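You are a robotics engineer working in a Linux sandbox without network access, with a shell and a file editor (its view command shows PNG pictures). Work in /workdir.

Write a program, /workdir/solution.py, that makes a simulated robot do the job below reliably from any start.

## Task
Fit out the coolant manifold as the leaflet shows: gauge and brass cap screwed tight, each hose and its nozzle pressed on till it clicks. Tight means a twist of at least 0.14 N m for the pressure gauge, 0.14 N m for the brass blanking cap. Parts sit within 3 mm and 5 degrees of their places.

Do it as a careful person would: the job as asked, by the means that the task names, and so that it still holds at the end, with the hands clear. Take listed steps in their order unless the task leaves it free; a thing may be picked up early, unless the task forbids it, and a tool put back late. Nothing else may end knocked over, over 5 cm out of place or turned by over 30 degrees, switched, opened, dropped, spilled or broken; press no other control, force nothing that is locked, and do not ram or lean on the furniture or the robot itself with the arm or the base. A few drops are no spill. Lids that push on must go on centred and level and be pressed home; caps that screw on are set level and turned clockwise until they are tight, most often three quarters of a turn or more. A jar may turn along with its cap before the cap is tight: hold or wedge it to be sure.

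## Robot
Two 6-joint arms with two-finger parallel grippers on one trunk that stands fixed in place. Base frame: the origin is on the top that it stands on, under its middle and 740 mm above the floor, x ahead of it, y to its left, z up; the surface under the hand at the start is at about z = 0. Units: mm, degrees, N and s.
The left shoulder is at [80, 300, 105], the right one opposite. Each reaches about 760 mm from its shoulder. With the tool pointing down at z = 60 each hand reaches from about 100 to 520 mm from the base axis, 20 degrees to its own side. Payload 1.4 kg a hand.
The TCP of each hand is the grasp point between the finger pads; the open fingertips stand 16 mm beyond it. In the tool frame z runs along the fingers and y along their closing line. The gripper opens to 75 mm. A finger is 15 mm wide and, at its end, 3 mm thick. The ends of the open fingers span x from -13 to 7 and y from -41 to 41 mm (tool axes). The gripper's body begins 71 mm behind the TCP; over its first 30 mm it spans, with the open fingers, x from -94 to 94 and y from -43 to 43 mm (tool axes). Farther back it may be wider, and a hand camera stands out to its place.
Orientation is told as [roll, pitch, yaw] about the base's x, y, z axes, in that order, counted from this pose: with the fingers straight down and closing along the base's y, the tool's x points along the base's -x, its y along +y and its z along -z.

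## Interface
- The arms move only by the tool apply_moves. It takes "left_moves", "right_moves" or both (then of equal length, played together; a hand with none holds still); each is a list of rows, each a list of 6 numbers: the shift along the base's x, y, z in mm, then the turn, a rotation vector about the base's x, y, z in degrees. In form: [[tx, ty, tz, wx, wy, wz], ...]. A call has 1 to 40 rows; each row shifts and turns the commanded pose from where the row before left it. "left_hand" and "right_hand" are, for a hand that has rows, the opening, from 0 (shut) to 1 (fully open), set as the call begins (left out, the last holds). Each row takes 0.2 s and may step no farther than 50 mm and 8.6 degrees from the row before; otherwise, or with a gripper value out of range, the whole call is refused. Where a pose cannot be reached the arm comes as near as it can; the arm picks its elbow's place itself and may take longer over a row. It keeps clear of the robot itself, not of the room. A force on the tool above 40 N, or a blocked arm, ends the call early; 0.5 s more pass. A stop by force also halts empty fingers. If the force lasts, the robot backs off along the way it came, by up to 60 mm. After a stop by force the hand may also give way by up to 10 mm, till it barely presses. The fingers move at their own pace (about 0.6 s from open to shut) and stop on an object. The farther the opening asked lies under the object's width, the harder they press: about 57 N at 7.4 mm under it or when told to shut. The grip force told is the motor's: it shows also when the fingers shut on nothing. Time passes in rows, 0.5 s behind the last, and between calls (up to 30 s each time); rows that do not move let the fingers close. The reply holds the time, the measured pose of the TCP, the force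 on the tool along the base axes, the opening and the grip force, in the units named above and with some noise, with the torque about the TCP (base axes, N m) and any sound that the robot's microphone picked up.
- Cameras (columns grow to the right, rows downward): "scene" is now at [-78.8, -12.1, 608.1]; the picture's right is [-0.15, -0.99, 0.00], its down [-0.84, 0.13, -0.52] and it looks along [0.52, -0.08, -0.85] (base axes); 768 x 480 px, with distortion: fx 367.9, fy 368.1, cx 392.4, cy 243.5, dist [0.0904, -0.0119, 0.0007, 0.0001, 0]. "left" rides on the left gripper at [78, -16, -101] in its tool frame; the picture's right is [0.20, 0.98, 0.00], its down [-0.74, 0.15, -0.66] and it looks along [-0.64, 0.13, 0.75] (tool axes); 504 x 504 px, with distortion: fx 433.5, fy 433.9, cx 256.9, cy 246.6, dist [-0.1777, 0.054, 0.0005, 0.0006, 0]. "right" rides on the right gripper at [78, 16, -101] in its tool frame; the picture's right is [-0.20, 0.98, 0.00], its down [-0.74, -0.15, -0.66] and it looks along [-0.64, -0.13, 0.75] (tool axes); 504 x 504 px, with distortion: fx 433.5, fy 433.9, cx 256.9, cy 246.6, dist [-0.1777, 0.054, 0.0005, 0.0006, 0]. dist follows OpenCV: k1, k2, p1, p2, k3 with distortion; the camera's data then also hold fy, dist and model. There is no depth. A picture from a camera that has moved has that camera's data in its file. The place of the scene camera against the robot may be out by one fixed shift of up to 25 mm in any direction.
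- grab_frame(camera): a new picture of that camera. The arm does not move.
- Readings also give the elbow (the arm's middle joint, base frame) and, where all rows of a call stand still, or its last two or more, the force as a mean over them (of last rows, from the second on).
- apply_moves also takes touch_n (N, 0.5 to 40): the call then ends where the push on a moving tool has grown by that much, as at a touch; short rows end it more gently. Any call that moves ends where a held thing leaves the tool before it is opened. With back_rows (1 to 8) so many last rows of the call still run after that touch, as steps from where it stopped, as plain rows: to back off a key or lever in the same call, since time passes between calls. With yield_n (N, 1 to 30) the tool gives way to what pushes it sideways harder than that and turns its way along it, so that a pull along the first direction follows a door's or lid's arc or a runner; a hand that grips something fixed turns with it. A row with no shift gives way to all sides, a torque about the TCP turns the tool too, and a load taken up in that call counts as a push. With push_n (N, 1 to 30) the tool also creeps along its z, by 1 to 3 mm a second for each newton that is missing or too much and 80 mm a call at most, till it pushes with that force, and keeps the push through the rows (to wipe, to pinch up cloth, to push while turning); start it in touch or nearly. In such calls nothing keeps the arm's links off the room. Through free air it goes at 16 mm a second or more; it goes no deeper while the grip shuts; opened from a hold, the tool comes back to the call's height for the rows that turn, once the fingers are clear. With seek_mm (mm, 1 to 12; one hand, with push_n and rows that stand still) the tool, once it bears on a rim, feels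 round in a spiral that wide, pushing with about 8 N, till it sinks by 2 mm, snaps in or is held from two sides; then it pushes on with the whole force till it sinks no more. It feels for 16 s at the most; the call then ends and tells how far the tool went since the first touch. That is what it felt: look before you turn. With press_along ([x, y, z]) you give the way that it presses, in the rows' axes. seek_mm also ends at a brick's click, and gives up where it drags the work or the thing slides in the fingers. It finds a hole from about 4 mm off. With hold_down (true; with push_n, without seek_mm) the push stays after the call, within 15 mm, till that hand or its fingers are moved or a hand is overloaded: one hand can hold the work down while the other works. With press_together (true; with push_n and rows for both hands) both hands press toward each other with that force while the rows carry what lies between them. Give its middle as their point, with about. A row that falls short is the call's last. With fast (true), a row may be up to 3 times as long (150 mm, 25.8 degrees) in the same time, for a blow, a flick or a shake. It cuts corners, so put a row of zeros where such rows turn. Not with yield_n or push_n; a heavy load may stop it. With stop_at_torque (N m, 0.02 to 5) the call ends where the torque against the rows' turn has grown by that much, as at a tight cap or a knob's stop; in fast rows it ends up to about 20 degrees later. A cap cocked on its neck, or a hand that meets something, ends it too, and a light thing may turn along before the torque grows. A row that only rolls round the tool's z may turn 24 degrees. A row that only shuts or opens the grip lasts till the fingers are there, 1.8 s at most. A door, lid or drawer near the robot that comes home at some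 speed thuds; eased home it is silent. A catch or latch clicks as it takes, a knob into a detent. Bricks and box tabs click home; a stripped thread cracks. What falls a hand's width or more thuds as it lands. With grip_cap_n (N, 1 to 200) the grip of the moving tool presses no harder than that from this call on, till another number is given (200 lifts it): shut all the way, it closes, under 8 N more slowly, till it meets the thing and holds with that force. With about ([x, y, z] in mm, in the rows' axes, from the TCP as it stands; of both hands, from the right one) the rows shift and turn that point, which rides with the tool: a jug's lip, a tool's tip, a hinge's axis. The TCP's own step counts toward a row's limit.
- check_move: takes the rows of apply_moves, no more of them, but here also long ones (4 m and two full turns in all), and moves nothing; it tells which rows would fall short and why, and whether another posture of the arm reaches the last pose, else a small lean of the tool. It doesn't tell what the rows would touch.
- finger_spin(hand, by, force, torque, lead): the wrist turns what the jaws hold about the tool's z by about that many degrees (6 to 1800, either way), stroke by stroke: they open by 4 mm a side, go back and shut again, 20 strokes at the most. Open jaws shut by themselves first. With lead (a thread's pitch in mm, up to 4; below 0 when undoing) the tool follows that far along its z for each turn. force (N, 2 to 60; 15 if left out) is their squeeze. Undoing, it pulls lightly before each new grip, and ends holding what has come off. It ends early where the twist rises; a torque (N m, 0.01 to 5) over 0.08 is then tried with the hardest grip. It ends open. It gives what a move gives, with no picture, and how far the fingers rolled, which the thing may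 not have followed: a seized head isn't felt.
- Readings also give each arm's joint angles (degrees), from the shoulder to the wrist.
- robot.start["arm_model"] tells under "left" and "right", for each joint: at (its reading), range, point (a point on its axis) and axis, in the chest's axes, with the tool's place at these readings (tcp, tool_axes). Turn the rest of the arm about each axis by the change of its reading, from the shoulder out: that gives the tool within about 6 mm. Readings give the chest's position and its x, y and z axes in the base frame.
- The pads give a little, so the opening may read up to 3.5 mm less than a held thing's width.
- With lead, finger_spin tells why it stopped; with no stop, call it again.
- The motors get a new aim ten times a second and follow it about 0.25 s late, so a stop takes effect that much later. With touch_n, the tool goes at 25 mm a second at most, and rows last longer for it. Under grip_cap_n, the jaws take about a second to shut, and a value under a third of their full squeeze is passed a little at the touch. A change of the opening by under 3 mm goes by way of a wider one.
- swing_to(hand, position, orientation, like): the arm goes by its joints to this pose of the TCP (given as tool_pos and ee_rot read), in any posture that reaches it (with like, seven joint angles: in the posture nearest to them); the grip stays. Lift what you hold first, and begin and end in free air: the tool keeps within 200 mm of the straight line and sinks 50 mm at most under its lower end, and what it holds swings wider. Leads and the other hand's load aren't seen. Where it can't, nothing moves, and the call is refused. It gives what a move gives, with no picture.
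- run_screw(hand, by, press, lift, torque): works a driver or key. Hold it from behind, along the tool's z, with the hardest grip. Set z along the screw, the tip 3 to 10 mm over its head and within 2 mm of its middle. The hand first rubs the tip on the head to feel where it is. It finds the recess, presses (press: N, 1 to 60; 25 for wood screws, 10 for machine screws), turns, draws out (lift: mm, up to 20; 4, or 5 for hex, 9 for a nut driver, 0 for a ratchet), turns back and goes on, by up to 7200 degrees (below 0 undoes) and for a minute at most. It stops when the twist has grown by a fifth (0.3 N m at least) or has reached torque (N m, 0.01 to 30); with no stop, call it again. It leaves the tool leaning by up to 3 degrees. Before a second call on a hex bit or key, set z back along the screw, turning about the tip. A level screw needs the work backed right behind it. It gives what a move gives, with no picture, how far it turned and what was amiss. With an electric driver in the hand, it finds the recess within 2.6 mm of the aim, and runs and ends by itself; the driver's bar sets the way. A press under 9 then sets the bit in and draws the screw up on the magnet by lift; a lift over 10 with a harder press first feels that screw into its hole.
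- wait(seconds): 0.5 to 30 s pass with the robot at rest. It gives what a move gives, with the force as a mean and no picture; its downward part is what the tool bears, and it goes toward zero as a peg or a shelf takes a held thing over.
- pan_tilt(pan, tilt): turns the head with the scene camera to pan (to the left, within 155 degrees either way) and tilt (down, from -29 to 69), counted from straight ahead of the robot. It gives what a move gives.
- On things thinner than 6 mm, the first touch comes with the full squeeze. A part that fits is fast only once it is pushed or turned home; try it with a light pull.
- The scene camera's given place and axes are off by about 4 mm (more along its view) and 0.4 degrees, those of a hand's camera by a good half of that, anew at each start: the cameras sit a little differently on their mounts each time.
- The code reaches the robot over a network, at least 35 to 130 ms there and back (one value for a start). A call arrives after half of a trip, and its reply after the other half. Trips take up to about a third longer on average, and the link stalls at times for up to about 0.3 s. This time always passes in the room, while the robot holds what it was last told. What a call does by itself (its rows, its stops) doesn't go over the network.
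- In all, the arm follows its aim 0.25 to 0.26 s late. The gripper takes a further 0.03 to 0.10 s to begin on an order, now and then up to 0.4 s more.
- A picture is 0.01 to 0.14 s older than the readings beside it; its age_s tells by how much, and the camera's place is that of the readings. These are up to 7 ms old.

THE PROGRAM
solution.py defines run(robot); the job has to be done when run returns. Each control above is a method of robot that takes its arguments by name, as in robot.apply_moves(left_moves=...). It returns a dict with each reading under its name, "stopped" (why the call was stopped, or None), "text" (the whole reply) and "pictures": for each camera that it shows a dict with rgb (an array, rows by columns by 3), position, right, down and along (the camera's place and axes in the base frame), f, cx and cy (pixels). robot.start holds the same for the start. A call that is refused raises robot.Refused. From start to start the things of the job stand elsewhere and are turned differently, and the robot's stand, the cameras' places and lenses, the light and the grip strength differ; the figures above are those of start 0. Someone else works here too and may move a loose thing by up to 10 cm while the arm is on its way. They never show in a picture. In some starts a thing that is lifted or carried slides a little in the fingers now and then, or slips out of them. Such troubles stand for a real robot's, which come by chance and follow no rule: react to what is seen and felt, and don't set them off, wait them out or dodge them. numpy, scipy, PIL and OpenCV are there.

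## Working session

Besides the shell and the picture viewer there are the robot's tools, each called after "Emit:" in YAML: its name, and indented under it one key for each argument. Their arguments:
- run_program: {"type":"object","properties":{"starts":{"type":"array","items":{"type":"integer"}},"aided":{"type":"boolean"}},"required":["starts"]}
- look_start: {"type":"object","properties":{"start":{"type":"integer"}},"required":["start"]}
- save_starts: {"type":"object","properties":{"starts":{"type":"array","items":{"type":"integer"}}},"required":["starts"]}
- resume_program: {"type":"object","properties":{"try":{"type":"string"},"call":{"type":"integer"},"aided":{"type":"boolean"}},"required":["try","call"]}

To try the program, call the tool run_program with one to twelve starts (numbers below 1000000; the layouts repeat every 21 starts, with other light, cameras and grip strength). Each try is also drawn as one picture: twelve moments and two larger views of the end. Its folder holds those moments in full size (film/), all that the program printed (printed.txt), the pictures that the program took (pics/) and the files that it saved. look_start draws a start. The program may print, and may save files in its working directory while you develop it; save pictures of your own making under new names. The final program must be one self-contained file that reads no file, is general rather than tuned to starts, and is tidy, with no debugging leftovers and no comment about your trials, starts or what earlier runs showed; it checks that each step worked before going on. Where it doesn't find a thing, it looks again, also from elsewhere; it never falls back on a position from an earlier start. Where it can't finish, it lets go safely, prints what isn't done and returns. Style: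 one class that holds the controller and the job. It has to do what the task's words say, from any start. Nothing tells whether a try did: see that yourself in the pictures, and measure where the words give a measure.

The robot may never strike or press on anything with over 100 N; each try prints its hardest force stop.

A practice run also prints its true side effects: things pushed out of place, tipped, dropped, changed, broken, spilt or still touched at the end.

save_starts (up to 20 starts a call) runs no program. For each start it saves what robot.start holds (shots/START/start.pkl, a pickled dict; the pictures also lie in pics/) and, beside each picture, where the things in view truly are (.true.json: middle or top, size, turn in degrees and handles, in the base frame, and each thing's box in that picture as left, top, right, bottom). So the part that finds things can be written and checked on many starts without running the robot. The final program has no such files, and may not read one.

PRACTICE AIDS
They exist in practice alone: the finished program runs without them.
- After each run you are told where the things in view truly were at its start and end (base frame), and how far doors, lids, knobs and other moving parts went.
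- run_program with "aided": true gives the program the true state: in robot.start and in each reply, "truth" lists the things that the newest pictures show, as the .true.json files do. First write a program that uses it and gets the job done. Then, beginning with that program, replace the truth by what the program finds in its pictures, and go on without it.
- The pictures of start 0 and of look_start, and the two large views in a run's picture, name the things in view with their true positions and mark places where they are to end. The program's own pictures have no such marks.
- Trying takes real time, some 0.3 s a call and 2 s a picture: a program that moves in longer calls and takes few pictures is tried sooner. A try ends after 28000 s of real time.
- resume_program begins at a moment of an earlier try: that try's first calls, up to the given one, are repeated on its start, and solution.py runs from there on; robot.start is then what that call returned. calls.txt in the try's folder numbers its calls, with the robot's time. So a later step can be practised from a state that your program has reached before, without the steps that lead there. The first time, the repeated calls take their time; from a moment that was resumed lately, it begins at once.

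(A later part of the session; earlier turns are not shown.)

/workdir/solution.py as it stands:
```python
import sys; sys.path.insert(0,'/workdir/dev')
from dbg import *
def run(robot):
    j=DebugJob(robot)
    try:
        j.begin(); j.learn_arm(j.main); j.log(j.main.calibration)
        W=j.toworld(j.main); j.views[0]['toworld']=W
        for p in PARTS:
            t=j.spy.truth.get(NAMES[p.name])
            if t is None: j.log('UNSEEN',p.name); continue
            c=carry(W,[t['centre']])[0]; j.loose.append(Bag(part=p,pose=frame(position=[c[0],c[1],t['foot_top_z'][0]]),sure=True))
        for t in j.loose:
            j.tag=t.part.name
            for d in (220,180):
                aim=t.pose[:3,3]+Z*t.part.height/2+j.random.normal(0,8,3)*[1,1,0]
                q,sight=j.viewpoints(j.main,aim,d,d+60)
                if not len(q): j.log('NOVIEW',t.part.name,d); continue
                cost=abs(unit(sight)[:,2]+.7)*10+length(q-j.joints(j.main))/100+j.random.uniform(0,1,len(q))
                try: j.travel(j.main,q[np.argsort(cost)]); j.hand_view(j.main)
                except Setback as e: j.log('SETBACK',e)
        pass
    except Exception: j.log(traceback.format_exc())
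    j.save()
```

```bash
cd /workdir; cat runs/015_start0/solution.py | tail -32; grep -v look runs/015_start0/log.txt | cut -c1-190 | tail -32
```

```text
from exp import *
def run(robot):
    e=Exp(robot,'/workdir/runs/005_start0/s1.pkl'); O=np.zeros(6); N='pressure gauge'
    def see(k): 
        v=e.look(k); t=e.truth[N]; e.log('     ',k,np.array(t['centre'])-[339.3,-220.2,17],t['tilt'],t['yaw'],'tool',e.tool()[:3,3],e.last['right_moment'],e.last['right_contact_force'],e.last['right_opening'],[l for l in e.last['text'].split('\n') if 'heard' in l]); e.save()
    e.go(P([-100,0,110],45,5),joint=True,still=3,quiet=True); e.look()
    p=e.where(N); e.log(p)
    e.go(P(p+[0,0,85],95,0),joint=True,still=3,hand=56); v=e.look('a');p=e.where(N); e.log(p); F=e.fit(v,GAUGE,frame(position=p),(8,8,1,.1,.1,1),(24,16,8,5,3,2))
    G=P(F[:3,3]+[0,0,34],95,0)
    e.go(shifted(G,[0,0,20]),still=3,quiet=True); v=e.look('b'); F=e.fit(v,GAUGE,F,(8,8,3,.1,.1,1),(24,16,8,5,3,2))
    G=P(F[:3,3]+[0,0,34],95,0)
    e.go(G,quiet=True); e.settle(G); 
    e.rows([O],hand=0); v=e.look('d'); F=e.fit(v,GAUGE,F)
    H=inverse(v.tool)@F
    e.go(shifted(G,[10,5,55]),still=3,quiet=True); v=e.look('e'); F=e.fit(v,GAUGE,v.tool@H,(4,4,4,1,1,1)); H=inverse(v.tool)@F; e.log(H[:3,3])
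    if e.last['right_opening']<10: e.save(); return
    T=shifted(P([0,100,47],120,0)@frame(position=-H[:3,3]),0)
    e.go(shifted(T,[0,0,10]),joint=True,quiet=True); e.go(T,quiet=True);e.settle(T); see('f')
    e.mem['H']=H; e.mem['T']=T; e.save(); e.state('s2.pkl')
    e.rows([O]*12,push_n=5); see('g')
    for i in range(8):
        if i:
            e.rows([O],hand=52,quiet=True)
            T=P([0.5,100,71-.7*i],120,0); e.go(T,quiet=True,joint=True); e.settle(T,.7); e.rows([O],hand=0,quiet=True); see(f'{i}')
        for j in range(2):
            r,T=twist(e,T,85,11,.35,stop_at_torque=.2,quiet=True,**(dict(push_n=4) if i==0 else {})); see(f'{i}_{j}')
            if r['stopped']: e.log(r['stopped']); break
        if r['stopped']: break
    e.state('s3.pkl'); T=frame(e.tool()[:3,:3],T[:3,3])
    for j in range(20): 
        r,T=twist(e,T,3,1,still=2,quiet=True); see(f't{j}')
        if 'heard' in r['text']: break
      5 [  0.7 100.2  36. ] 0 -148.0 tool [  0.4 100.5  67.8] [0.01, 0.03, -0.01] [0.5, 0.6, 0.1] 38.3 []
      5_0 [  0.7 100.2  36. ] 0 128.0 tool [ -0.3 100.1  67.2] [0.13, 0.37, 0.03] [1.0, -0.2, 0.7] 38.3 []
      5_1 [  0.7 100.2  35. ] 0 43.0 tool [ -0.1 101.2  66.9] [0.2, 0.12, 0.06] [1.6, -1.5, 1.1] 38.3 []
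   settled 3 [-0.2 -0.  -0.6 -0.   0.   0.2]
      6 [  0.7 100.2  36. ] 0 123.0 tool [  0.3 100.1  66.1] [0.03, 0.03, -0.02] [0.4, 0.2, -0.3] 38.6 []
      6_0 [  0.7 100.2  35. ] 0 39.0 tool [ -1.3 100.2  65.8] [0.34, 0.11, 0.05] [-2.2, -2.8, -0.2] 38.6 []
      6_1 [  0.7 100.2  35. ] 0 -46.0 tool [ -0.3 101.6  65.3] [0.59, -0.34, 0.02] [-0.6, -1.3, 0.9] 38.6 []
   settled 2 [ 0.3  0.4 -0.5  0.2  0.2  0.2]
      7 [  0.7 100.2  35. ] 0 15.0 tool [  0.7 100.1  64.2] [-0.03, 0.0, -0.03] [-0.2, 0.1, -0.5] 38.8 []
      7_0 [  0.7 100.2  35. ] 0 -69.0 tool [ -0.1 100.2  63.7] [0.18, 0.19, 0.05] [-0.1, -0.1, 0.6] 38.8 []
      7_1 [  0.7 100.2  35. ] 0 -153.0 tool [ -0.  100.9  63.6] [0.78, -0.69, 0.03] [-1.1, -2.4, -1.2] 38.8 []
STATE s3.pkl call 114
      t0 [  0.7 100.2  35. ] 0 -157.0 tool [ -0.  101.   63.5] [0.19, 0.08, 0.06] [1.9, -0.2, 0.9] 38.8 []
      t1 [  0.7 100.2  35. ] 0 -160.0 tool [ -0.1 101.1  63.2] [0.54, -0.32, 0.02] [-0.9, -1.7, -0.1] 38.8 []
      t2 [  0.7 100.2  35. ] 0 -163.0 tool [ -0.1 101.1  63.2] [0.26, -0.15, -0.05] [1.3, -2.1, -0.3] 38.8 []
      t3 [  0.7 100.2  35. ] 0 -166.0 tool [  0.1 101.1  63.1] [0.42, -0.28, 0.04] [-0.5, -1.4, 0.2] 38.8 []
      t4 [  0.7 100.2  35. ] 0 -169.0 tool [  0.1 101.2  63.4] [0.44, -0.41, 0.03] [-0.9, -0.9, 0.6] 38.8 []
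      t5 [  0.7 100.2  35. ] 0 -172.0 tool [ -0.2 100.8  62.9] [0.14, -0.08, 0.0] [0.2, -0.2, -0.1] 38.8 []
      t6 [  0.7 100.2  35. ] 0 -175.0 tool [ -0.4 100.6  62.7] [0.28, -0.11, 0.04] [0.6, -1.7, 0.2] 38.8 []
      t7 [  0.7 100.2  35. ] 0 -178.0 tool [ -0.1 100.3  62.6] [0.11, -0.01, 0.03] [1.5, -1.1, -0.3] 38.8 []
      t8 [  0.7 100.2  35. ] 0 179.0 tool [ -0.1 100.3  62.5] [0.2, -0.25, 0.06] [-0.2, -0.7, -0.1] 38.8 []
      t9 [  0.7 100.2  35. ] 0 177.0 tool [ -0.3 100.4  62.5] [0.34, -0.63, -0.01] [-1.7, -0.7, 1.0] 38.8 []
      t10 [  0.7 100.2  35. ] 0 174.0 tool [ -0.4 100.5  62.4] [0.26, -0.73, -0.04] [-1.8, -0.8, -0.3] 38.8 []
      t11 [  0.7 100.2  35. ] 0 171.0 tool [ 0.  99.9 62.5] [-0.06, -0.38, 0.01] [1.1, 1.0, 1.5] 38.8 []
      t12 [  0.7 100.2  35. ] 0 168.0 tool [ -0.3 100.4  62.6] [0.06, -0.39, 0.02] [1.1, -0.4, -0.1] 38.8 []
      t13 [  0.7 100.2  35. ] 0 164.0 tool [ -0.2 100.3  62.4] [0.05, -0.13, 0.0] [0.4, 0.1, 0.4] 38.8 []
      t14 [  0.7 100.2  35. ] 0 163.0 tool [ -0.1 100.1  62.5] [-0.14, 0.11, 0.0] [0.9, 1.7, -0.2] 38.8 []
      t15 [  0.7 100.2  35. ] 0 163.0 tool [ 0.3 99.6 62.5] [-0.07, -0.01, 0.0] [-0.1, 1.0, -0.5] 38.8 []
      t16 [  0.7 100.2  35. ] 0 163.0 tool [ 0.4 99.5 62.6] [-0.06, -0.04, -0.02] [0.2, 1.0, -0.2] 38.8 []
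      t17 [  0.7 100.2  35. ] 0 163.0 tool [ 0.5 99.5 62.6] [-0.08, -0.07, -0.06] [0.1, 1.5, 0.2] 38.8 []
      t18 [  0.7 100.2  35. ] 0 163.0 tool [ 0.5 99.5 62.6] [-0.06, -0.09, 0.01] [-0.6, 1.9, 0.2] 38.8 []
      t19 [  0.7 100.2  35. ] 0 163.0 tool [ 0.6 99.4 62.6] [-0.13, -0.09, -0.02] [-0.1, 2.0, 0.4] 38.8 []
```

```bash
cd /workdir; ls dev dev/src; wc -l dev/src/*; cat dev/build.sh; cat dev/src/a_head.py dev/src/b_geom.py dev/src/c_things.py
```

```text
dev:
__pycache__
ba0.py
build.sh
cam.py
col.py
dbg.py
det.py
det2.py
drv.py
exp.py
fake.py
h1.py
h2.py
kin.py
man0.py
mapv.py
mont.py
ov.py
show.py
sol.py
src
t1.py
t10.py
t11.py
t12.py
t13.py
t14.py
t15.py
t16.py
t17.py
t2.py
t3.py
t4.py
t5.py
t6.py
t7.py
t8.py
t9.py
vis.py

dev/src:
a_head.py
b_geom.py
c_things.py
d_vision.py
e_body.py
f_find.py
j_job.py
   16 dev/src/a_head.py
  194 dev/src/b_geom.py
   33 dev/src/c_things.py
  255 dev/src/d_vision.py
   94 dev/src/e_body.py
  130 dev/src/f_find.py
  271 dev/src/j_job.py
  993 total
cd /workdir; cat dev/src/[a-z]_*.py > dev/sol.py
"""Fits out the coolant manifold: gauge, blanking cap, three hoses and their nozzles.

All places are kept in the manifold's frame (mm, degrees): origin on the bench under its middle,
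x towards its back, y towards the gauge end, z up. The joint readings are too coarse for the fits,
so every hand picture that shows the manifold also refines a calibration of that arm.
"""
from contextlib import suppress
from types import SimpleNamespace as Bag

import cv2
import numpy as np
from scipy import ndimage
from scipy.spatial.transform import Rotation

X, Y, Z = np.eye(3)


# ---------------------------------------------------------------- geometry

def length(v):
    return np.linalg.norm(v, axis=-1)


def unit(v):
    return v / np.maximum(length(v)[..., None], 1e-9)


def turn(vector):
    """Rotation matrices of rotation vectors in degrees."""
    return Rotation.from_rotvec(np.reshape(vector, (-1, 3)), degrees=True).as_matrix().reshape(np.shape(vector) + (3,))


def turn_of(matrix):
    return Rotation.from_matrix(matrix.reshape(-1, 3, 3)).as_rotvec(degrees=True).reshape(matrix.shape[:-1])


def angle_between(a, b):
    return np.degrees(np.arccos(np.clip((unit(a) * unit(b)).sum(-1), -1, 1)))


def swing(a, b):
    """The smallest rotation that takes the direction a to b."""
    axis = np.cross(a, b)
    return turn(unit(axis if length(axis) > 1e-9 else np.cross(a, [0.6, 0.8, 0])) * angle_between(a, b))


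def frame(rotation=np.eye(3), position=np.zeros(3)):
    """4 x 4 poses of rotations and positions, which are broadcast together."""
    pose = np.zeros(np.broadcast_shapes(np.shape(rotation)[:-2], np.shape(position)[:-1]) + (4, 4))
    pose[..., :3, :3], pose[..., :3, 3], pose[..., 3, 3] = rotation, position, 1
    return pose


def inverse(pose):
    return np.linalg.inv(pose)


def carry(pose, points):
    return np.asarray(points, float) @ np.swapaxes(pose[..., :3, :3], -1, -2) + pose[..., None, :3, 3]


def shifted(pose, shift):
    return frame(pose[..., :3, :3], pose[..., :3, 3] + shift)


def nudged(pose, step):
    """The pose shifted by step[:3] and turned about its own origin by step[3:]."""
    return frame(turn(step[..., 3:]) @ pose[..., :3, :3], pose[..., :3, 3] + step[..., :3])


def step_between(start, end):
    spin = turn_of(end[..., :3, :3] @ np.swapaxes(start[..., :3, :3], -1, -2))
    return np.concatenate([end[..., :3, 3] - start[..., :3, 3], spin], -1)


def circle(count):
    angle = np.arange(count) * 2 * np.pi / count
    return np.c_[np.cos(angle), np.sin(angle), np.zeros(count)]


def ramp(value, zero, one):
    return np.clip((value - zero) / (one - zero), 0, 1)


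# ---------------------------------------------------------------- kinematics

JOINTS = [0, 1, 3, 4, 5, 6]
STRETCHED = np.array([0., 0, 90, 0, 90, 0])
STRETCHED_AXES = np.array([Z, Y, Y, Y, Z, X])
STRETCHED_TOOL = np.array([-Z, Y, X]).T
TOOL_DOWN = np.diag([-1., 1, -1])

# An arm's calibration: shift of its foot, joint offsets, sag of the pitch joints, camera mount.
FOOT, OFFSETS, SAG, MOUNT = slice(0, 3), slice(3, 9), slice(9, 12), slice(12, 18)
CALIBRATION_MEAN = np.zeros(18)
CALIBRATION_SPREAD = np.r_[15, 15, 1.5, 1.2, 1.5, 2, 3, 2, 3, .5, .5, .5, 2, 2, 2, .25, .25, .25]
PICTURE_SPREAD = np.r_[.4, .4, .4, .15, .15, .15]


def read_pose(reply, side):
    rotation = Rotation.from_euler("xyz", reply[side + "_ee_rot"], degrees=True).as_matrix()
    return frame(rotation @ TOOL_DOWN, reply[side + "_tool_pos"])


def read_camera(picture):
    u, _, v = np.linalg.svd(np.array([picture["right"], picture["down"], picture["along"]], float).T)
    return frame(u @ v, picture["position"])


def make_arm(start, side):
    """Link lengths and limits from the robot's own model, with angles counted from the stretched pose."""
    model = start["arm_model"][side]
    at, limits, axes = (np.array(model[key], float)[JOINTS] for key in ("at", "range", "axis"))
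    points = np.vstack([np.array(model["point"])[JOINTS], model["tcp"]]) + start["chest position"]
    for i in range(6):
        rotation = turn(unit(axes[i]) * (STRETCHED[i] - at[i]))
        points[i + 1:] = (points[i + 1:] - points[i]) @ rotation.T + points[i]
        axes[i + 1:] = axes[i + 1:] @ rotation.T
    sign = np.sign((axes * STRETCHED_AXES).sum(1))
    links = np.diff(points[:4, 0] + 1j * points[:4, 2])
    return Bag(side=side, root=frame(position=points[0]), links=np.r_[links, points[4, 0] - points[3, 0]],
               hand=(points[6] - [points[4, 0], *points[5, 1:]]) @ STRETCHED_TOOL,
               limits=np.sort((limits.T - STRETCHED) * sign, axis=0),
               mount=inverse(read_pose(start, side)) @ read_camera(start["pictures"][side]),
               calibration=CALIBRATION_MEAN.copy(), doubt=np.diag(CALIBRATION_SPREAD ** 2), sights=[],
               stand=frame(position=points[0]), held=None)


def link_ends(arm, joints):
    """Shoulder, elbow, wrist and swivel in the arm's upright plane, as reach + i * height."""
    pitch = np.cumsum(joints[..., :4] * [0, 1, 1, 1], -1)
    return np.cumsum(arm.links * np.exp(-1j * np.radians(pitch)), -1)


def forward(arm, joints):
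    """The tool's poses and the link ends, in the frame of the arm's root."""
    ends, heading = link_ends(arm, joints), np.radians(joints[..., :1])
    points = np.stack([ends.real * np.cos(heading), ends.real * np.sin(heading), ends.imag], -1)
    rotation = (turn(joints[..., :1] * Z) @ turn(joints[..., 1:4].sum(-1, keepdims=True) * Y)
                @ turn(joints[..., 4:5] * Z) @ turn(joints[..., 5:] * X) @ STRETCHED_TOOL)
    return frame(rotation, points[..., 3, :] + rotation @ arm.hand), points


def backward(arm, pose):
    """Joint angles, elbow up, for poses in the root's frame; nan where they are out of reach."""
    swivel = pose[..., :3, 3] - pose[..., :3, :3] @ arm.hand
    heading = np.degrees(np.arctan2(swivel[..., 1], swivel[..., 0]))
    wrist = turn(-heading[..., None] * Z) @ pose[..., :3, :3] @ STRETCHED_TOOL.T
    pitch = np.arctan2(-wrist[..., 2, 0], wrist[..., 0, 0])
    pitch = np.where(pitch < -np.pi / 2, pitch + 2 * np.pi, pitch)
    shoulder, upper, fore, last = arm.links
    span = length(swivel[..., :2]) + 1j * swivel[..., 2] - shoulder - last * np.exp(-1j * pitch)
    cosine = (abs(span) ** 2 - abs(upper) ** 2 - abs(fore) ** 2) / (2 * abs(upper) * abs(fore))
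    elbow = np.arccos(np.where(abs(cosine) < 1, cosine, np.nan)) + np.angle(fore / upper)
    lean = np.angle((upper + fore * np.exp(-1j * elbow)) * np.conj(span))
    return np.degrees(np.stack([np.radians(heading), lean, elbow, pitch - lean - elbow,
                                np.arcsin(np.clip(wrist[..., 1, 0], -1, 1)),
                                np.arctan2(-wrist[..., 1, 2], wrist[..., 1, 1])], -1))


def joint_error(arm, joints, calibration):
    """True less read joint angles: fixed offsets, and a sag that grows with each joint's lever."""
    reach = link_ends(arm, joints).real
    lever = (reach[..., 3:] - reach[..., :3]) / 300 - [1, 1, 0]
    error = np.zeros_like(joints) + calibration[OFFSETS]
    error[..., 1:4] += calibration[SAG] * lever
    return error


def true_tool(arm, read_joints, calibration):
    tool = forward(arm, read_joints + joint_error(arm, read_joints, calibration))[0]
    return shifted(arm.stand @ tool, calibration[FOOT])


def true_mount(arm, calibration):
    return nudged(arm.mount, calibration[MOUNT])


def joints_for(arm, pose):
    """The joint readings at which the tool truly has these poses."""
    joints = backward(arm, inverse(arm.stand) @ shifted(pose, -arm.calibration[FOOT]))
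    return joints - joint_error(arm, joints - arm.calibration[OFFSETS], arm.calibration)


def joint_room(arm, joints):
    """Degrees to the nearest limit, the stretched elbow included; negative where out of reach."""
    room = np.minimum(joints - arm.limits[0], arm.limits[1] - joints).min(-1)
    straight = np.degrees(np.angle(arm.links[2] / arm.links[1]))
    return np.nan_to_num(np.minimum(room, joints[..., 2] - straight - 20), nan=-90)


def camera_slopes(arm, read_joints, calibration):
    """The hand camera's poses, and how they change with each value of the calibration."""
    poses = [true_tool(arm, read_joints, tried) @ true_mount(arm, tried)
             for tried in calibration + .01 * np.eye(19, 18, -1)]
    return poses[0], np.stack([step_between(poses[0], pose) / .01 for pose in poses[1:]], -1)


def calibrate(arm, rounds):
    """Robust least squares over all sights of the manifold."""
    joints, seen, trust = (np.array(column) for column in zip(*arm.sights))
    for i in range(rounds):
        poses, slopes = camera_slopes(arm, joints, arm.calibration)
        miss = step_between(poses, seen)
        badness = np.einsum("ni,nij,nj->n", miss, trust, miss)
        weighted = slopes.transpose(0, 2, 1) @ trust / (1 + badness * (i > 0) / 30)[:, None, None]
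        arm.doubt = np.linalg.inv((weighted @ slopes).sum(0) + np.diag(CALIBRATION_SPREAD ** -2))
        pull = (CALIBRATION_MEAN - arm.calibration) / CALIBRATION_SPREAD ** 2
        arm.calibration = arm.calibration + arm.doubt @ (np.einsum("nij,nj->i", weighted, miss) + pull)


# ---------------------------------------------------------------- the things

def hose_profile(joints):
    ribs = [(radius, 14 * i + z) for i in range(joints) for radius, z in ((8.1, 0), (8.45, 8.5), (5, 13.6))]
    head = (8.1, 0), (8.4, 6), (8.1, 14), (4.4, 14.8), (5.5, 16.7), (5.8, 18.6), (5.5, 20.5), (4.3, 22.4)
    return ribs + [(radius, 14 * joints + z) for radius, z in head]


def make_part(name, colour, profile, seat):
    """A turned part: its outline as (radius, height) from the foot up, and its foot's place when fitted."""
    profile = np.array(profile, float)
    return Bag(name=name, colour=colour, profile=profile, radius=profile[:, 0].max(), height=profile[-1, 1],
               seat=np.array([0, *seat], float))


GAUGE = make_part("pressure gauge", "white", [(9.5, 0), (9.5, 13.9), (20, 14), (20, 34)], (100, 34))
CAP = make_part("brass blanking cap", "warm", [(12.85, 0), (12.85, 14.9), (11.8, 16)], (-100, 34))
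LONG_HOSE = make_part("long hose", "blue", hose_profile(6), (0, 36))
MEDIUM_HOSE = make_part("medium hose", "blue", hose_profile(4), (42, 36))
SHORT_HOSE = make_part("short hose", "blue", hose_profile(2), (-42, 36))
NEEDLE = make_part("needle nozzle", "orange", [(8.1, 0), (8.5, 13), (2.95, 19), (1.95, 40)], (0, 134))
SHOWER = make_part("shower nozzle", "orange", [(8.1, 0), (8.5, 11), (6, 16), (13, 23), (13, 31), (12.3, 32)], (42, 106))
WIDE = make_part("wide nozzle", "orange", [(8.1, 0), (8.5, 13), (6.95, 18), (6.4, 28)], (-42, 78))
PARTS = [GAUGE, CAP, LONG_HOSE, MEDIUM_HOSE, SHORT_HOSE, NEEDLE, SHOWER, WIDE]
DIAL_RADIUS = 17.85
MANIFOLD = np.array([19.83, 121.7, 30.])
SPIGOTS = np.array([[0, y, 45.] for y in (-42, 0, 42)])
NIPPLES = np.array([[0, y, 41.45] for y in (-100, 100)])

SPIGOT_BLOCKS = [(spigot[:2], (10, 10), spigot[2]) for spigot in SPIGOTS]
MANIFOLD_BLOCKS = [((0, 0), MANIFOLD[:2], 30), ((0, 0), (12, 140), 8), ((33, 0), (15, 7), 22), *SPIGOT_BLOCKS,
                   *((nipple[:2], (7, 7), nipple[2]) for nipple in NIPPLES)]
```

```bash
cd /workdir; cat dev/src/d_vision.py dev/src/e_body.py
```

```text
# ---------------------------------------------------------------- pictures

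FAR = 5000.


def make_view(picture, pose):
    """The picture, balanced on the green of the bench, with a soft map for each colour of the job."""
    rgb = picture["rgb"].astype(np.float32)
    some = rgb[::4, ::4].reshape(-1, 3) + 4
    red, blue = np.log(some[:, 0] / some[:, 1]), np.log(some[:, 2] / some[:, 1])
    bench = (abs(red + .275) < .225) & (abs(blue + .185) < .215) & (red + blue < -.2) & (some[:, 1] > 45)
    if bench.sum() > 300:
        cast = np.exp([-.21 - np.median(red[bench]), 0, -.16 - np.median(blue[bench])])
        rgb *= (cast * 110 / np.median(some[bench, 1])).astype(np.float32)
    soft = cv2.GaussianBlur(rgb, (0, 0), .6) + 5
    red, blue, light = np.log(soft[..., 0] / soft[..., 1]), np.log(soft[..., 2] / soft[..., 1]), np.log(soft.mean(2))
    maps = dict(bench=ramp(red, -.03, -.12) * ramp(red, -.6, -.45) * ramp(blue, .02, -.06) * ramp(blue, -.5, -.35),
                blue=ramp(blue, .12, .32) * ramp(red, -.15, -.35),
                orange=ramp(red, .28, .44) * ramp(blue, -.2, -.4), warm=ramp(red - blue, .2, .5),
                brass=ramp(blue, -.4, -.65) * ramp(red, .52, .38) * ramp(red, -.15, -.05),
                white=ramp(light, 4.5, 4.9) * ramp(abs(blue), .45, .25) * ramp(abs(red), .2, .12),
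                dark=5.5 - light, light=light - 3)
    maps.update(metal=np.maximum(maps["brass"], .42 * maps["warm"]), dial=maps["white"])
    return Bag(rgb=rgb, maps=maps, pose=pose, dist=np.array(picture["dist"], float), depth=np.full_like(light, FAR),
               lens=np.array([[picture["f"], 0, picture["cx"]], [0, picture["fy"], picture["cy"]], [0, 0, 1]]))


def to_pixels(view, points):
    """Pixels of points given in the camera's frame."""
    x, y = np.moveaxis(points[..., :2] / np.maximum(points[..., 2:], 1), -1, 0)
    k1, k2, p1, p2, k3 = view.dist
    r2 = np.minimum(x * x + y * y, 3)
    gain = 1 + r2 * (k1 + r2 * (k2 + r2 * k3))
    bent = np.stack([x * gain + 2 * p1 * x * y + p2 * (r2 + 2 * x * x),
                     y * gain + p1 * (r2 + 2 * y * y) + 2 * p2 * x * y], -1)
    return np.clip(bent * view.lens.diagonal()[:2] + view.lens[:2, 2], -5000, 5000)


def project(view, points):
    return to_pixels(view, (points - view.pose[:3, 3]) @ view.pose[:3, :3])


def at_height(view, pixels, height):
    """Where the rays through these pixels meet a level plane."""
    flat = cv2.undistortPoints(np.array(pixels, float).reshape(-1, 1, 2), view.lens, view.dist)[:, 0]
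    rays = np.c_[flat, np.ones(len(flat))] @ view.pose[:3, :3].T
    return view.pose[:3, 3] + rays * (height - view.pose[2, 3]) / np.minimum(rays[:, 2:], -1e-3)


def veil(view, balls):
    """Notes for each pixel how far the camera can see before one of these balls is in the way."""
    seen = moved(inverse(view.pose), balls)
    seen = seen[seen[:, 2] > np.maximum(seen[:, 3], length(seen[:, :2]) / 2)]
    seen = seen[np.argsort(-length(seen[:, :3]))]
    across = unit(np.cross(seen[:, :3], Y))
    rims = circle(12)[:, :2] @ np.stack([across, np.cross(unit(seen[:, :3]), across)], 1) * seen[:, None, 3:]
    view.depth[:] = FAR
    for ball, rim in zip(seen, to_pixels(view, seen[:, None, :3] + 1.04 * rims)):
        cv2.fillConvexPoly(view.depth, rim.round().astype(np.int32), float(length(ball[:3]) - ball[3] / 2))


def sample(image, pixels, outside=0):
    grid = pixels.astype(np.float32).reshape(-1, pixels.shape[-2], 2)
    if not grid.size:
        return np.zeros(pixels.shape[:-1] + image.shape[2:], np.float32)
    values = cv2.remap(image, grid, None, cv2.INTER_LINEAR, borderMode=cv2.BORDER_CONSTANT, borderValue=outside)
    return values.reshape(pixels.shape[:-1] + image.shape[2:])


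# ---------------------------------------------------------------- edge models
# An edge group is (map inside, map outside or None, least contrast, rows of point + tangent + outward).

def line_edge(a, b, outward, count):
    a, b = np.array(a, float), np.array(b, float)
    points = a + (b - a) * (np.arange(count)[:, None] + .5) / count
    return np.c_[points, np.tile(unit(b - a), (count, 1)), np.tile(outward, (count, 1))]


def ring_edge(centre, radius, count):
    outward = circle(count)
    return np.c_[centre + radius * outward, np.cross(Z, outward), outward]


def prism_outline(corners, bottom, top, eye, counts):
    edges = []
    for a, b, count in zip(corners, np.roll(corners, -1, 0), counts):
        outward = unit(np.cross(b - a, Z))
        near = (eye - a) @ outward > 0
        height = Z * (bottom if near else top)
        edges.append(line_edge(a + height, b + height, outward + (-Z if near else Z), count))
    return np.vstack(edges)


def manifold_edges(eye):
    wide, long, high = MANIFOLD
    body = np.array([[-wide, -long, 0], [wide, -long, 0], [wide, long, 0], [-wide, long, 0]])
    nuts = [prism_outline(10.16 * circle(6) + spigot * Y, high, 36.85, eye, [3] * 6) for spigot in SPIGOTS]
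    bores = [ring_edge(spigot, 2.78, 12) for spigot in SPIGOTS] + [ring_edge(nipple, 3.32, 12) for nipple in NIPPLES]
    groups = [("brass", "bench", .5, prism_outline(body, 1.25, high, eye, [8, 50, 8, 50])),
              ("orange", None, .5, np.vstack(nuts)), ("dark", None, .25, np.vstack(bores))]
    if eye[0] < -60:
        label = np.array([[-wide, y, z] for y, z in ((-42.1, 8.8), (42.1, 8.8), (42.1, 21), (-42.1, 21))])
        sides = zip(label, np.roll(label, -1, 0), (-Z, Y, Z, -Y), (20, 3, 20, 3))
        groups.append(("white", "brass", .3, np.vstack([line_edge(*side) for side in sides])))
    return groups


def behind_part(part, eye, points):
    """Which points the eye cannot see for the part; all in the part's frame."""
    rays = unit(points - eye)
    nearest = ((Z * part.height / 2 - eye) * rays).sum(1)
    reach = np.hypot(part.height / 2, part.radius)
    distance = nearest[:, None] + np.linspace(-reach, reach, 60)
    probes = eye + rays[:, None] * distance[..., None]
    inside = length(probes[..., :2]) < np.interp(probes[..., 2], part.profile[:, 1], part.profile[:, 0], 0, 0)
    return inside, distance < length(points - eye)[:, None]


def part_outline(part, eye):
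    """The outline of a turned part as seen from the eye, in the part's frame."""
    profile = np.vstack([[0, 0], part.profile, [0, part.height]])
    along = np.diff(profile, axis=0)
    normals = unit(along[:, ::-1] * [1, -1])
    radial, bearing, rows = circle(40), np.arctan2(eye[1], eye[0]), []
    facing = normals[:, :1] * (radial @ eye - profile[:-1, :1]) + normals[:, 1:] * (eye[2] - profile[:-1, 1:]) > 0
    for i, (radius, height) in enumerate(part.profile):
        outward = radial[facing[i] != facing[i + 1]]
        points = radius * outward + height * Z
        tangent = np.cross(Z, outward)
        normal = unit(np.cross(tangent, points - eye))
        mean = normals[i] + normals[i + 1]
        normal *= np.sign((normal * (mean[0] * outward + mean[1] * Z)).sum(1))[:, None]
        rows.append(np.c_[points, tangent, normal])
    for (radius, height), step, normal in zip(profile, along, normals):
        cosine = (radius - normal[1] * (eye[2] - height) / max(normal[0], 1e-6)) / max(length(eye[:2]), 1e-6)
        for angle in bearing + np.arccos(cosine) * np.array([1, -1]) if abs(cosine) < 1 else ():
            outward = np.array([np.cos(angle), np.sin(angle), 0])
            foot = radius * outward + height * Z
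            rows.append(line_edge(foot, foot + step[0] * outward + step[1] * Z, normal[0] * outward + normal[1] * Z,
                                  int(length(step) / 2 + 1)))
    rows = np.vstack(rows)
    return rows[~behind_part(part, eye, rows[:, :3] + .3 * rows[:, 6:])[0].any(1)]


def part_edges(part, eye):
    if part is GAUGE:
        return [("light", None, .4, ring_edge(Z * part.height, DIAL_RADIUS, 60))]
    return [(part.colour, None, .45, part_outline(part, eye))]


def find_edges(view, pixels, normals, inside, outside, reach):
    """Along each normal: the offset of the strongest step out of the inside colour, and its contrast."""
    offsets = np.arange(-reach - 3, reach + 3.01, .5)
    lines = pixels[:, None] + normals[:, None] * offsets[:, None]

    def before_and_after(name):
        means = ndimage.uniform_filter1d(sample(view.maps[name], lines), 5, axis=1)
        return means[:, 2:-10], means[:, 10:-2]

    contrast = np.subtract(*before_and_after(inside))
    if outside:
        contrast = np.minimum(contrast, before_and_after(outside)[1])
    best = np.argmax(contrast * (1 - .3 * (offsets[6:-6] / reach) ** 2), 1)
    offset, steps = offsets[6 + best], np.arange(-2.5, 2.51, .5)
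    for _ in range(2):
        colours = sample(view.rgb, pixels[:, None] + normals[:, None] * (offset[:, None] + steps)[..., None])
        colours -= colours[:, -2:].mean(1, keepdims=True)
        step = colours[:, :2].mean(1, keepdims=True)
        share = np.clip((colours * step).sum(2) / ((step * step).sum(2) + 1e-3), 0, 1)
        slope = np.diff(share, axis=1).clip(max=0) ** 2 + 1e-9
        offset = offset + np.clip(slope @ (steps[1:] - .25) / slope.sum(1), -1, 1)
    return offset, contrast[np.arange(len(best)), best]


def match_edges(view, groups, in_camera, reach):
    """Model points with the pixel and normal of the edge found for each, and how many were in sight."""
    matches, in_sight = [np.zeros((0, 7))], 0
    for inside, outside, least, rows in groups:
        pixels, ahead, out = (to_pixels(view, carry(in_camera, rows[:, :3] + .1 * way))
                              for way in (0, rows[:, 3:6], rows[:, 6:]))
        normals = unit(ahead - pixels)[:, ::-1] * [1, -1]
        normals *= np.where(((out - pixels) * normals).sum(1) < 0, -1, 1)[:, None]
        depth = sample(view.depth, pixels[:, None] + 4 * circle(4)[:, :2]).min(1, initial=FAR)
        clear = depth > length(carry(in_camera, rows[:, :3]))
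        if clear.any():
            offset, contrast = find_edges(view, pixels[clear], normals[clear], inside, outside, reach)
            found = pixels[clear] + normals[clear] * offset[:, None]
            matches.append(np.c_[rows[clear, :3], found, normals[clear]][contrast > least])
            in_sight += clear.sum()
    return np.vstack(matches), in_sight


def fit_edges(view, edges, in_camera, pose, weight, reaches, start=None):
    """Moves a pose, held to its first value by weight, till the model's edges lie on the picture's.

    in_camera(pose) places the model in the camera's frame; edges(eye) gives its edge groups.
    """
    prior, pose = pose, pose if start is None else start
    nudges = .01 * np.eye(7, 6, -1)
    for reach in reaches:
        placed = in_camera(pose)
        matches, in_sight = match_edges(view, edges(inverse(placed)[:3, 3]), placed, reach)
        for _ in range(3):
            pixels = to_pixels(view, carry(in_camera(nudged(pose, nudges)), matches[:, :3]))
            miss = ((pixels - matches[:, 3:5]) * matches[:, 5:]).sum(-1)
            slopes = (miss[1:] - miss[0]) / .01
            weighted = slopes / (1 + (miss[0] * 4 / reach) ** 2) / max(reach / 2, 1) ** 2
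            pull = weighted @ miss[0] + weight @ step_between(prior, pose)
            pose = nudged(pose, -np.linalg.solve(weighted @ slopes.T + weight, pull))
    good = int((abs(miss[0]) < 1).sum())
    return Bag(pose=pose, weight=weighted @ slopes.T, good=good, share=good / max(in_sight, 1), matches=matches)


def loosened(weight, spread):
    """The weight of a measurement that has this much more scatter."""
    return weight @ np.linalg.inv(np.eye(6) + np.diag(np.square(spread)) @ weight)


def aim_at_manifold(view, span):
    """The camera's pose, turned by up to span pixels so that the manifold's colours fall into place."""
    along = np.arange(-115, 116, 10.)
    clues = [([[x, y, z] for y in along for x, z in ((-14, 30), (14, 30), (-19, 5))], "brass", 1),
             ([[x, spigot[1] + y, 37] for spigot in SPIGOTS for x in (-5, 0, 5) for y in (-5, 0, 5)], "orange", 2),
             ([[x, y, z] for y in along for x, z in ((27, 30), (-27, 0))], "brass", -1),
             ([[x, y, 30] for x in (-10, 0, 10) for y in (-130, 130)], "brass", -2)]
    steps = np.linspace(-span, span, 41)
    shifts = np.stack(np.meshgrid(steps, steps), -1).reshape(-1, 1, 2)
    tried = []
    for roll in np.linspace(-1, 1, 5) * span / 16:
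        pose = view.pose @ frame(turn(roll * Z))
        scores = sum(gain * sample(view.maps[name], to_pixels(view, carry(inverse(pose), points)) + shifts).sum(1)
                     for points, name, gain in clues)
        right, down = np.degrees(shifts[scores.argmax(), 0] / view.lens[0, 0])
        tried.append((scores.max(), pose @ frame(turn([down, -right, 0]))))
    return max(tried, key=lambda entry: entry[0])[1]


def find_manifold(view):
    """The manifold's pose in a scene picture: three orange spigots in a row on a brass bar; or None."""
    labels, count = ndimage.label(view.maps["orange"] > .5)
    if count < 3:
        return None
    spots = at_height(view, np.array(ndimage.center_of_mass(labels > 0, labels, range(1, count + 1)))[:, ::-1], 38)
    best, best_share = None, .45
    for i, j in np.argwhere(abs(length(spots[:, None] - spots) - 84) < 10):
        middle, along = (spots[i] + spots[j]) / 2 * [1, 1, 0], unit(spots[i] - spots[j])
        pose = frame(np.c_[np.cross(along, Z), along, Z], middle)
        if length(spots - middle - 38 * Z).min() < 8 and carry(inverse(pose), [view.pose[:3, 3]])[0, 0] < 0:
            top = carry(pose, [[x, y, 30] for x in (-14, 14) for y in range(-115, 116, 10)])
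            share = sample(view.maps["brass"], project(view, top)).mean()
            if share > best_share:
                best, best_share = pose, share
    return best



# ---------------------------------------------------------------- solid shapes, as balls (x, y, z, radius)

FINGER = [(14, -6, 3), (8, -12, 4), (0, -19, 5), (-9, -28, 6), (-19, -37, 8), (-30, -46, 12), (-42, -62, 18), (-54, -86, 22)]
PINCH = np.array([-1.5, 0, 9])
TRUNK = np.array([[0, 0, 0, 48], [0, 0, 40, 40]] + [[10 - z / 4, 0, z, 25] for z in range(70, 640, 35)])


def ball_chain(start, end, radius, count):
    centres = start[..., None, :] + (end - start)[..., None, :] * np.linspace(0, 1, count)[:, None]
    return np.concatenate([centres, np.full(centres.shape[:-1] + (1,), radius)], -1)


def moved(pose, balls):
    centres = carry(pose, balls[..., :3])
    return np.concatenate([centres, np.broadcast_to(balls[..., 3:], centres.shape[:-1] + (1,))], -1)


def hand_balls(arm, opening):
    """The fingers at this opening, the gripper's body and the camera, in the tool's frame."""
    fingers = [(x, side * (opening + thick) / 2, z, thick / 2) for z, rear, thick in FINGER for side in (-1, 1)
               for x in np.linspace(rear + 1, 6.5 - thick / 2, 2 + int(-rear / max(thick, 8)))]
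    plate = [(x, y, -75, 13) for x in np.linspace(-85, -5, 6) for y in (-26, -9, 9, 26)]
    motor = [(-44, 0, z, 31) for z in (-105, -135, -165)]
    lens = arm.mount[:3, 3] - 12 * arm.mount[:3, 2]
    bracket = ball_chain(np.array([-10., 0, -118]), lens * [1, 1, 0] - 122 * Z, 13, 5)
    return np.vstack([fingers, plate, motor, bracket, np.r_[lens, 22]])


def part_balls(part):
    heights = np.linspace(6, part.height - 6, int(part.height / 10) + 1)
    rings = [(*(max(part.radius - 8.5, 0) * way + z * Z), 8) for z in heights for way in circle(6 if part.radius > 9 else 1)]
    return np.array(rings)


def link_balls(arm, joints):
    """Foot, upper arm, forearm and wrist, in the frame of the arm's root."""
    shoulder, elbow, wrist, swivel = np.moveaxis(forward(arm, joints)[1], -2, 0)
    return np.concatenate([ball_chain(0 * shoulder - 50 * Z, 0 * shoulder + 30 * Z, 48, 3),
                           ball_chain(shoulder, elbow, 42, 7), ball_chain(elbow, wrist, 42, 6),
                           ball_chain(wrist, swivel, 36, 2)], -2)


def ball_gap(some, others):
    apart = ((some[..., :3] ** 2).sum(-1)[..., None] + (others[..., :3] ** 2).sum(-1)[..., None, :]
             - 2 * some[..., :3] @ np.swapaxes(others[..., :3], -1, -2))
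    return (np.sqrt(abs(apart)) - some[..., 3:] - others[..., None, :, 3]).min((-1, -2))


def prism_gap(across, balls, height):
    """Gaps of balls to a prism that stands on z = 0, given their centres' level distance from it."""
    along = abs(balls[..., 2] - height / 2) - height / 2
    outside = np.hypot(np.maximum(across, 0), np.maximum(along, 0))
    return (outside + np.minimum(np.maximum(across, along), 0) - balls[..., 3]).min(-1)


def block_gap(balls, middle, half, height):
    over = abs(balls[..., :2] - middle) - half
    return prism_gap(np.minimum(over.max(-1), 0) + length(np.maximum(over, 0)), balls, height)


def part_gap(balls, part, pose):
    local = moved(inverse(pose), balls)
    return prism_gap(length(local[..., :2]) - part.radius, local, part.height)


# ---------------------------------------------------------------- the map of the bench

CELL = 4.
MAP_CORNER = np.array([-700., -800])
MAP_CELLS = np.stack(np.meshgrid(np.arange(300), np.arange(400)), -1) * CELL + MAP_CORNER
LOW, BULKY, TALL = 10., 95., 280.


def distance_map(region):
    """Signed distance in mm from a region of the map."""
    outside, inside = (cv2.distanceTransform(side.astype(np.uint8), cv2.DIST_L2, 5) for side in (~region, region))
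    return (np.clip(outside - inside, -200, 200) * CELL - np.where(region, -CELL, CELL) / 2).astype(np.float32)


def clutter_maps(covered, unseen):
    """Distance maps by height: whatever covers the bench is taken to be the taller, the wider it is."""
    inside = distance_map(distance_map(distance_map(covered) < 6) < -6)

    def wider_than(radius, spread):
        return distance_map(inside < -radius) < radius * spread

    bulky, tall = (wider_than(radius, 1.4) & wider_than(32, 1.1) for radius in (41, 85))
    return {LOW: distance_map(covered), BULKY: distance_map(bulky | unseen), TALL: distance_map(tall)}


def on_map(distances, points):
    return sample(distances, (points[..., :2] - MAP_CORNER) / CELL)
```

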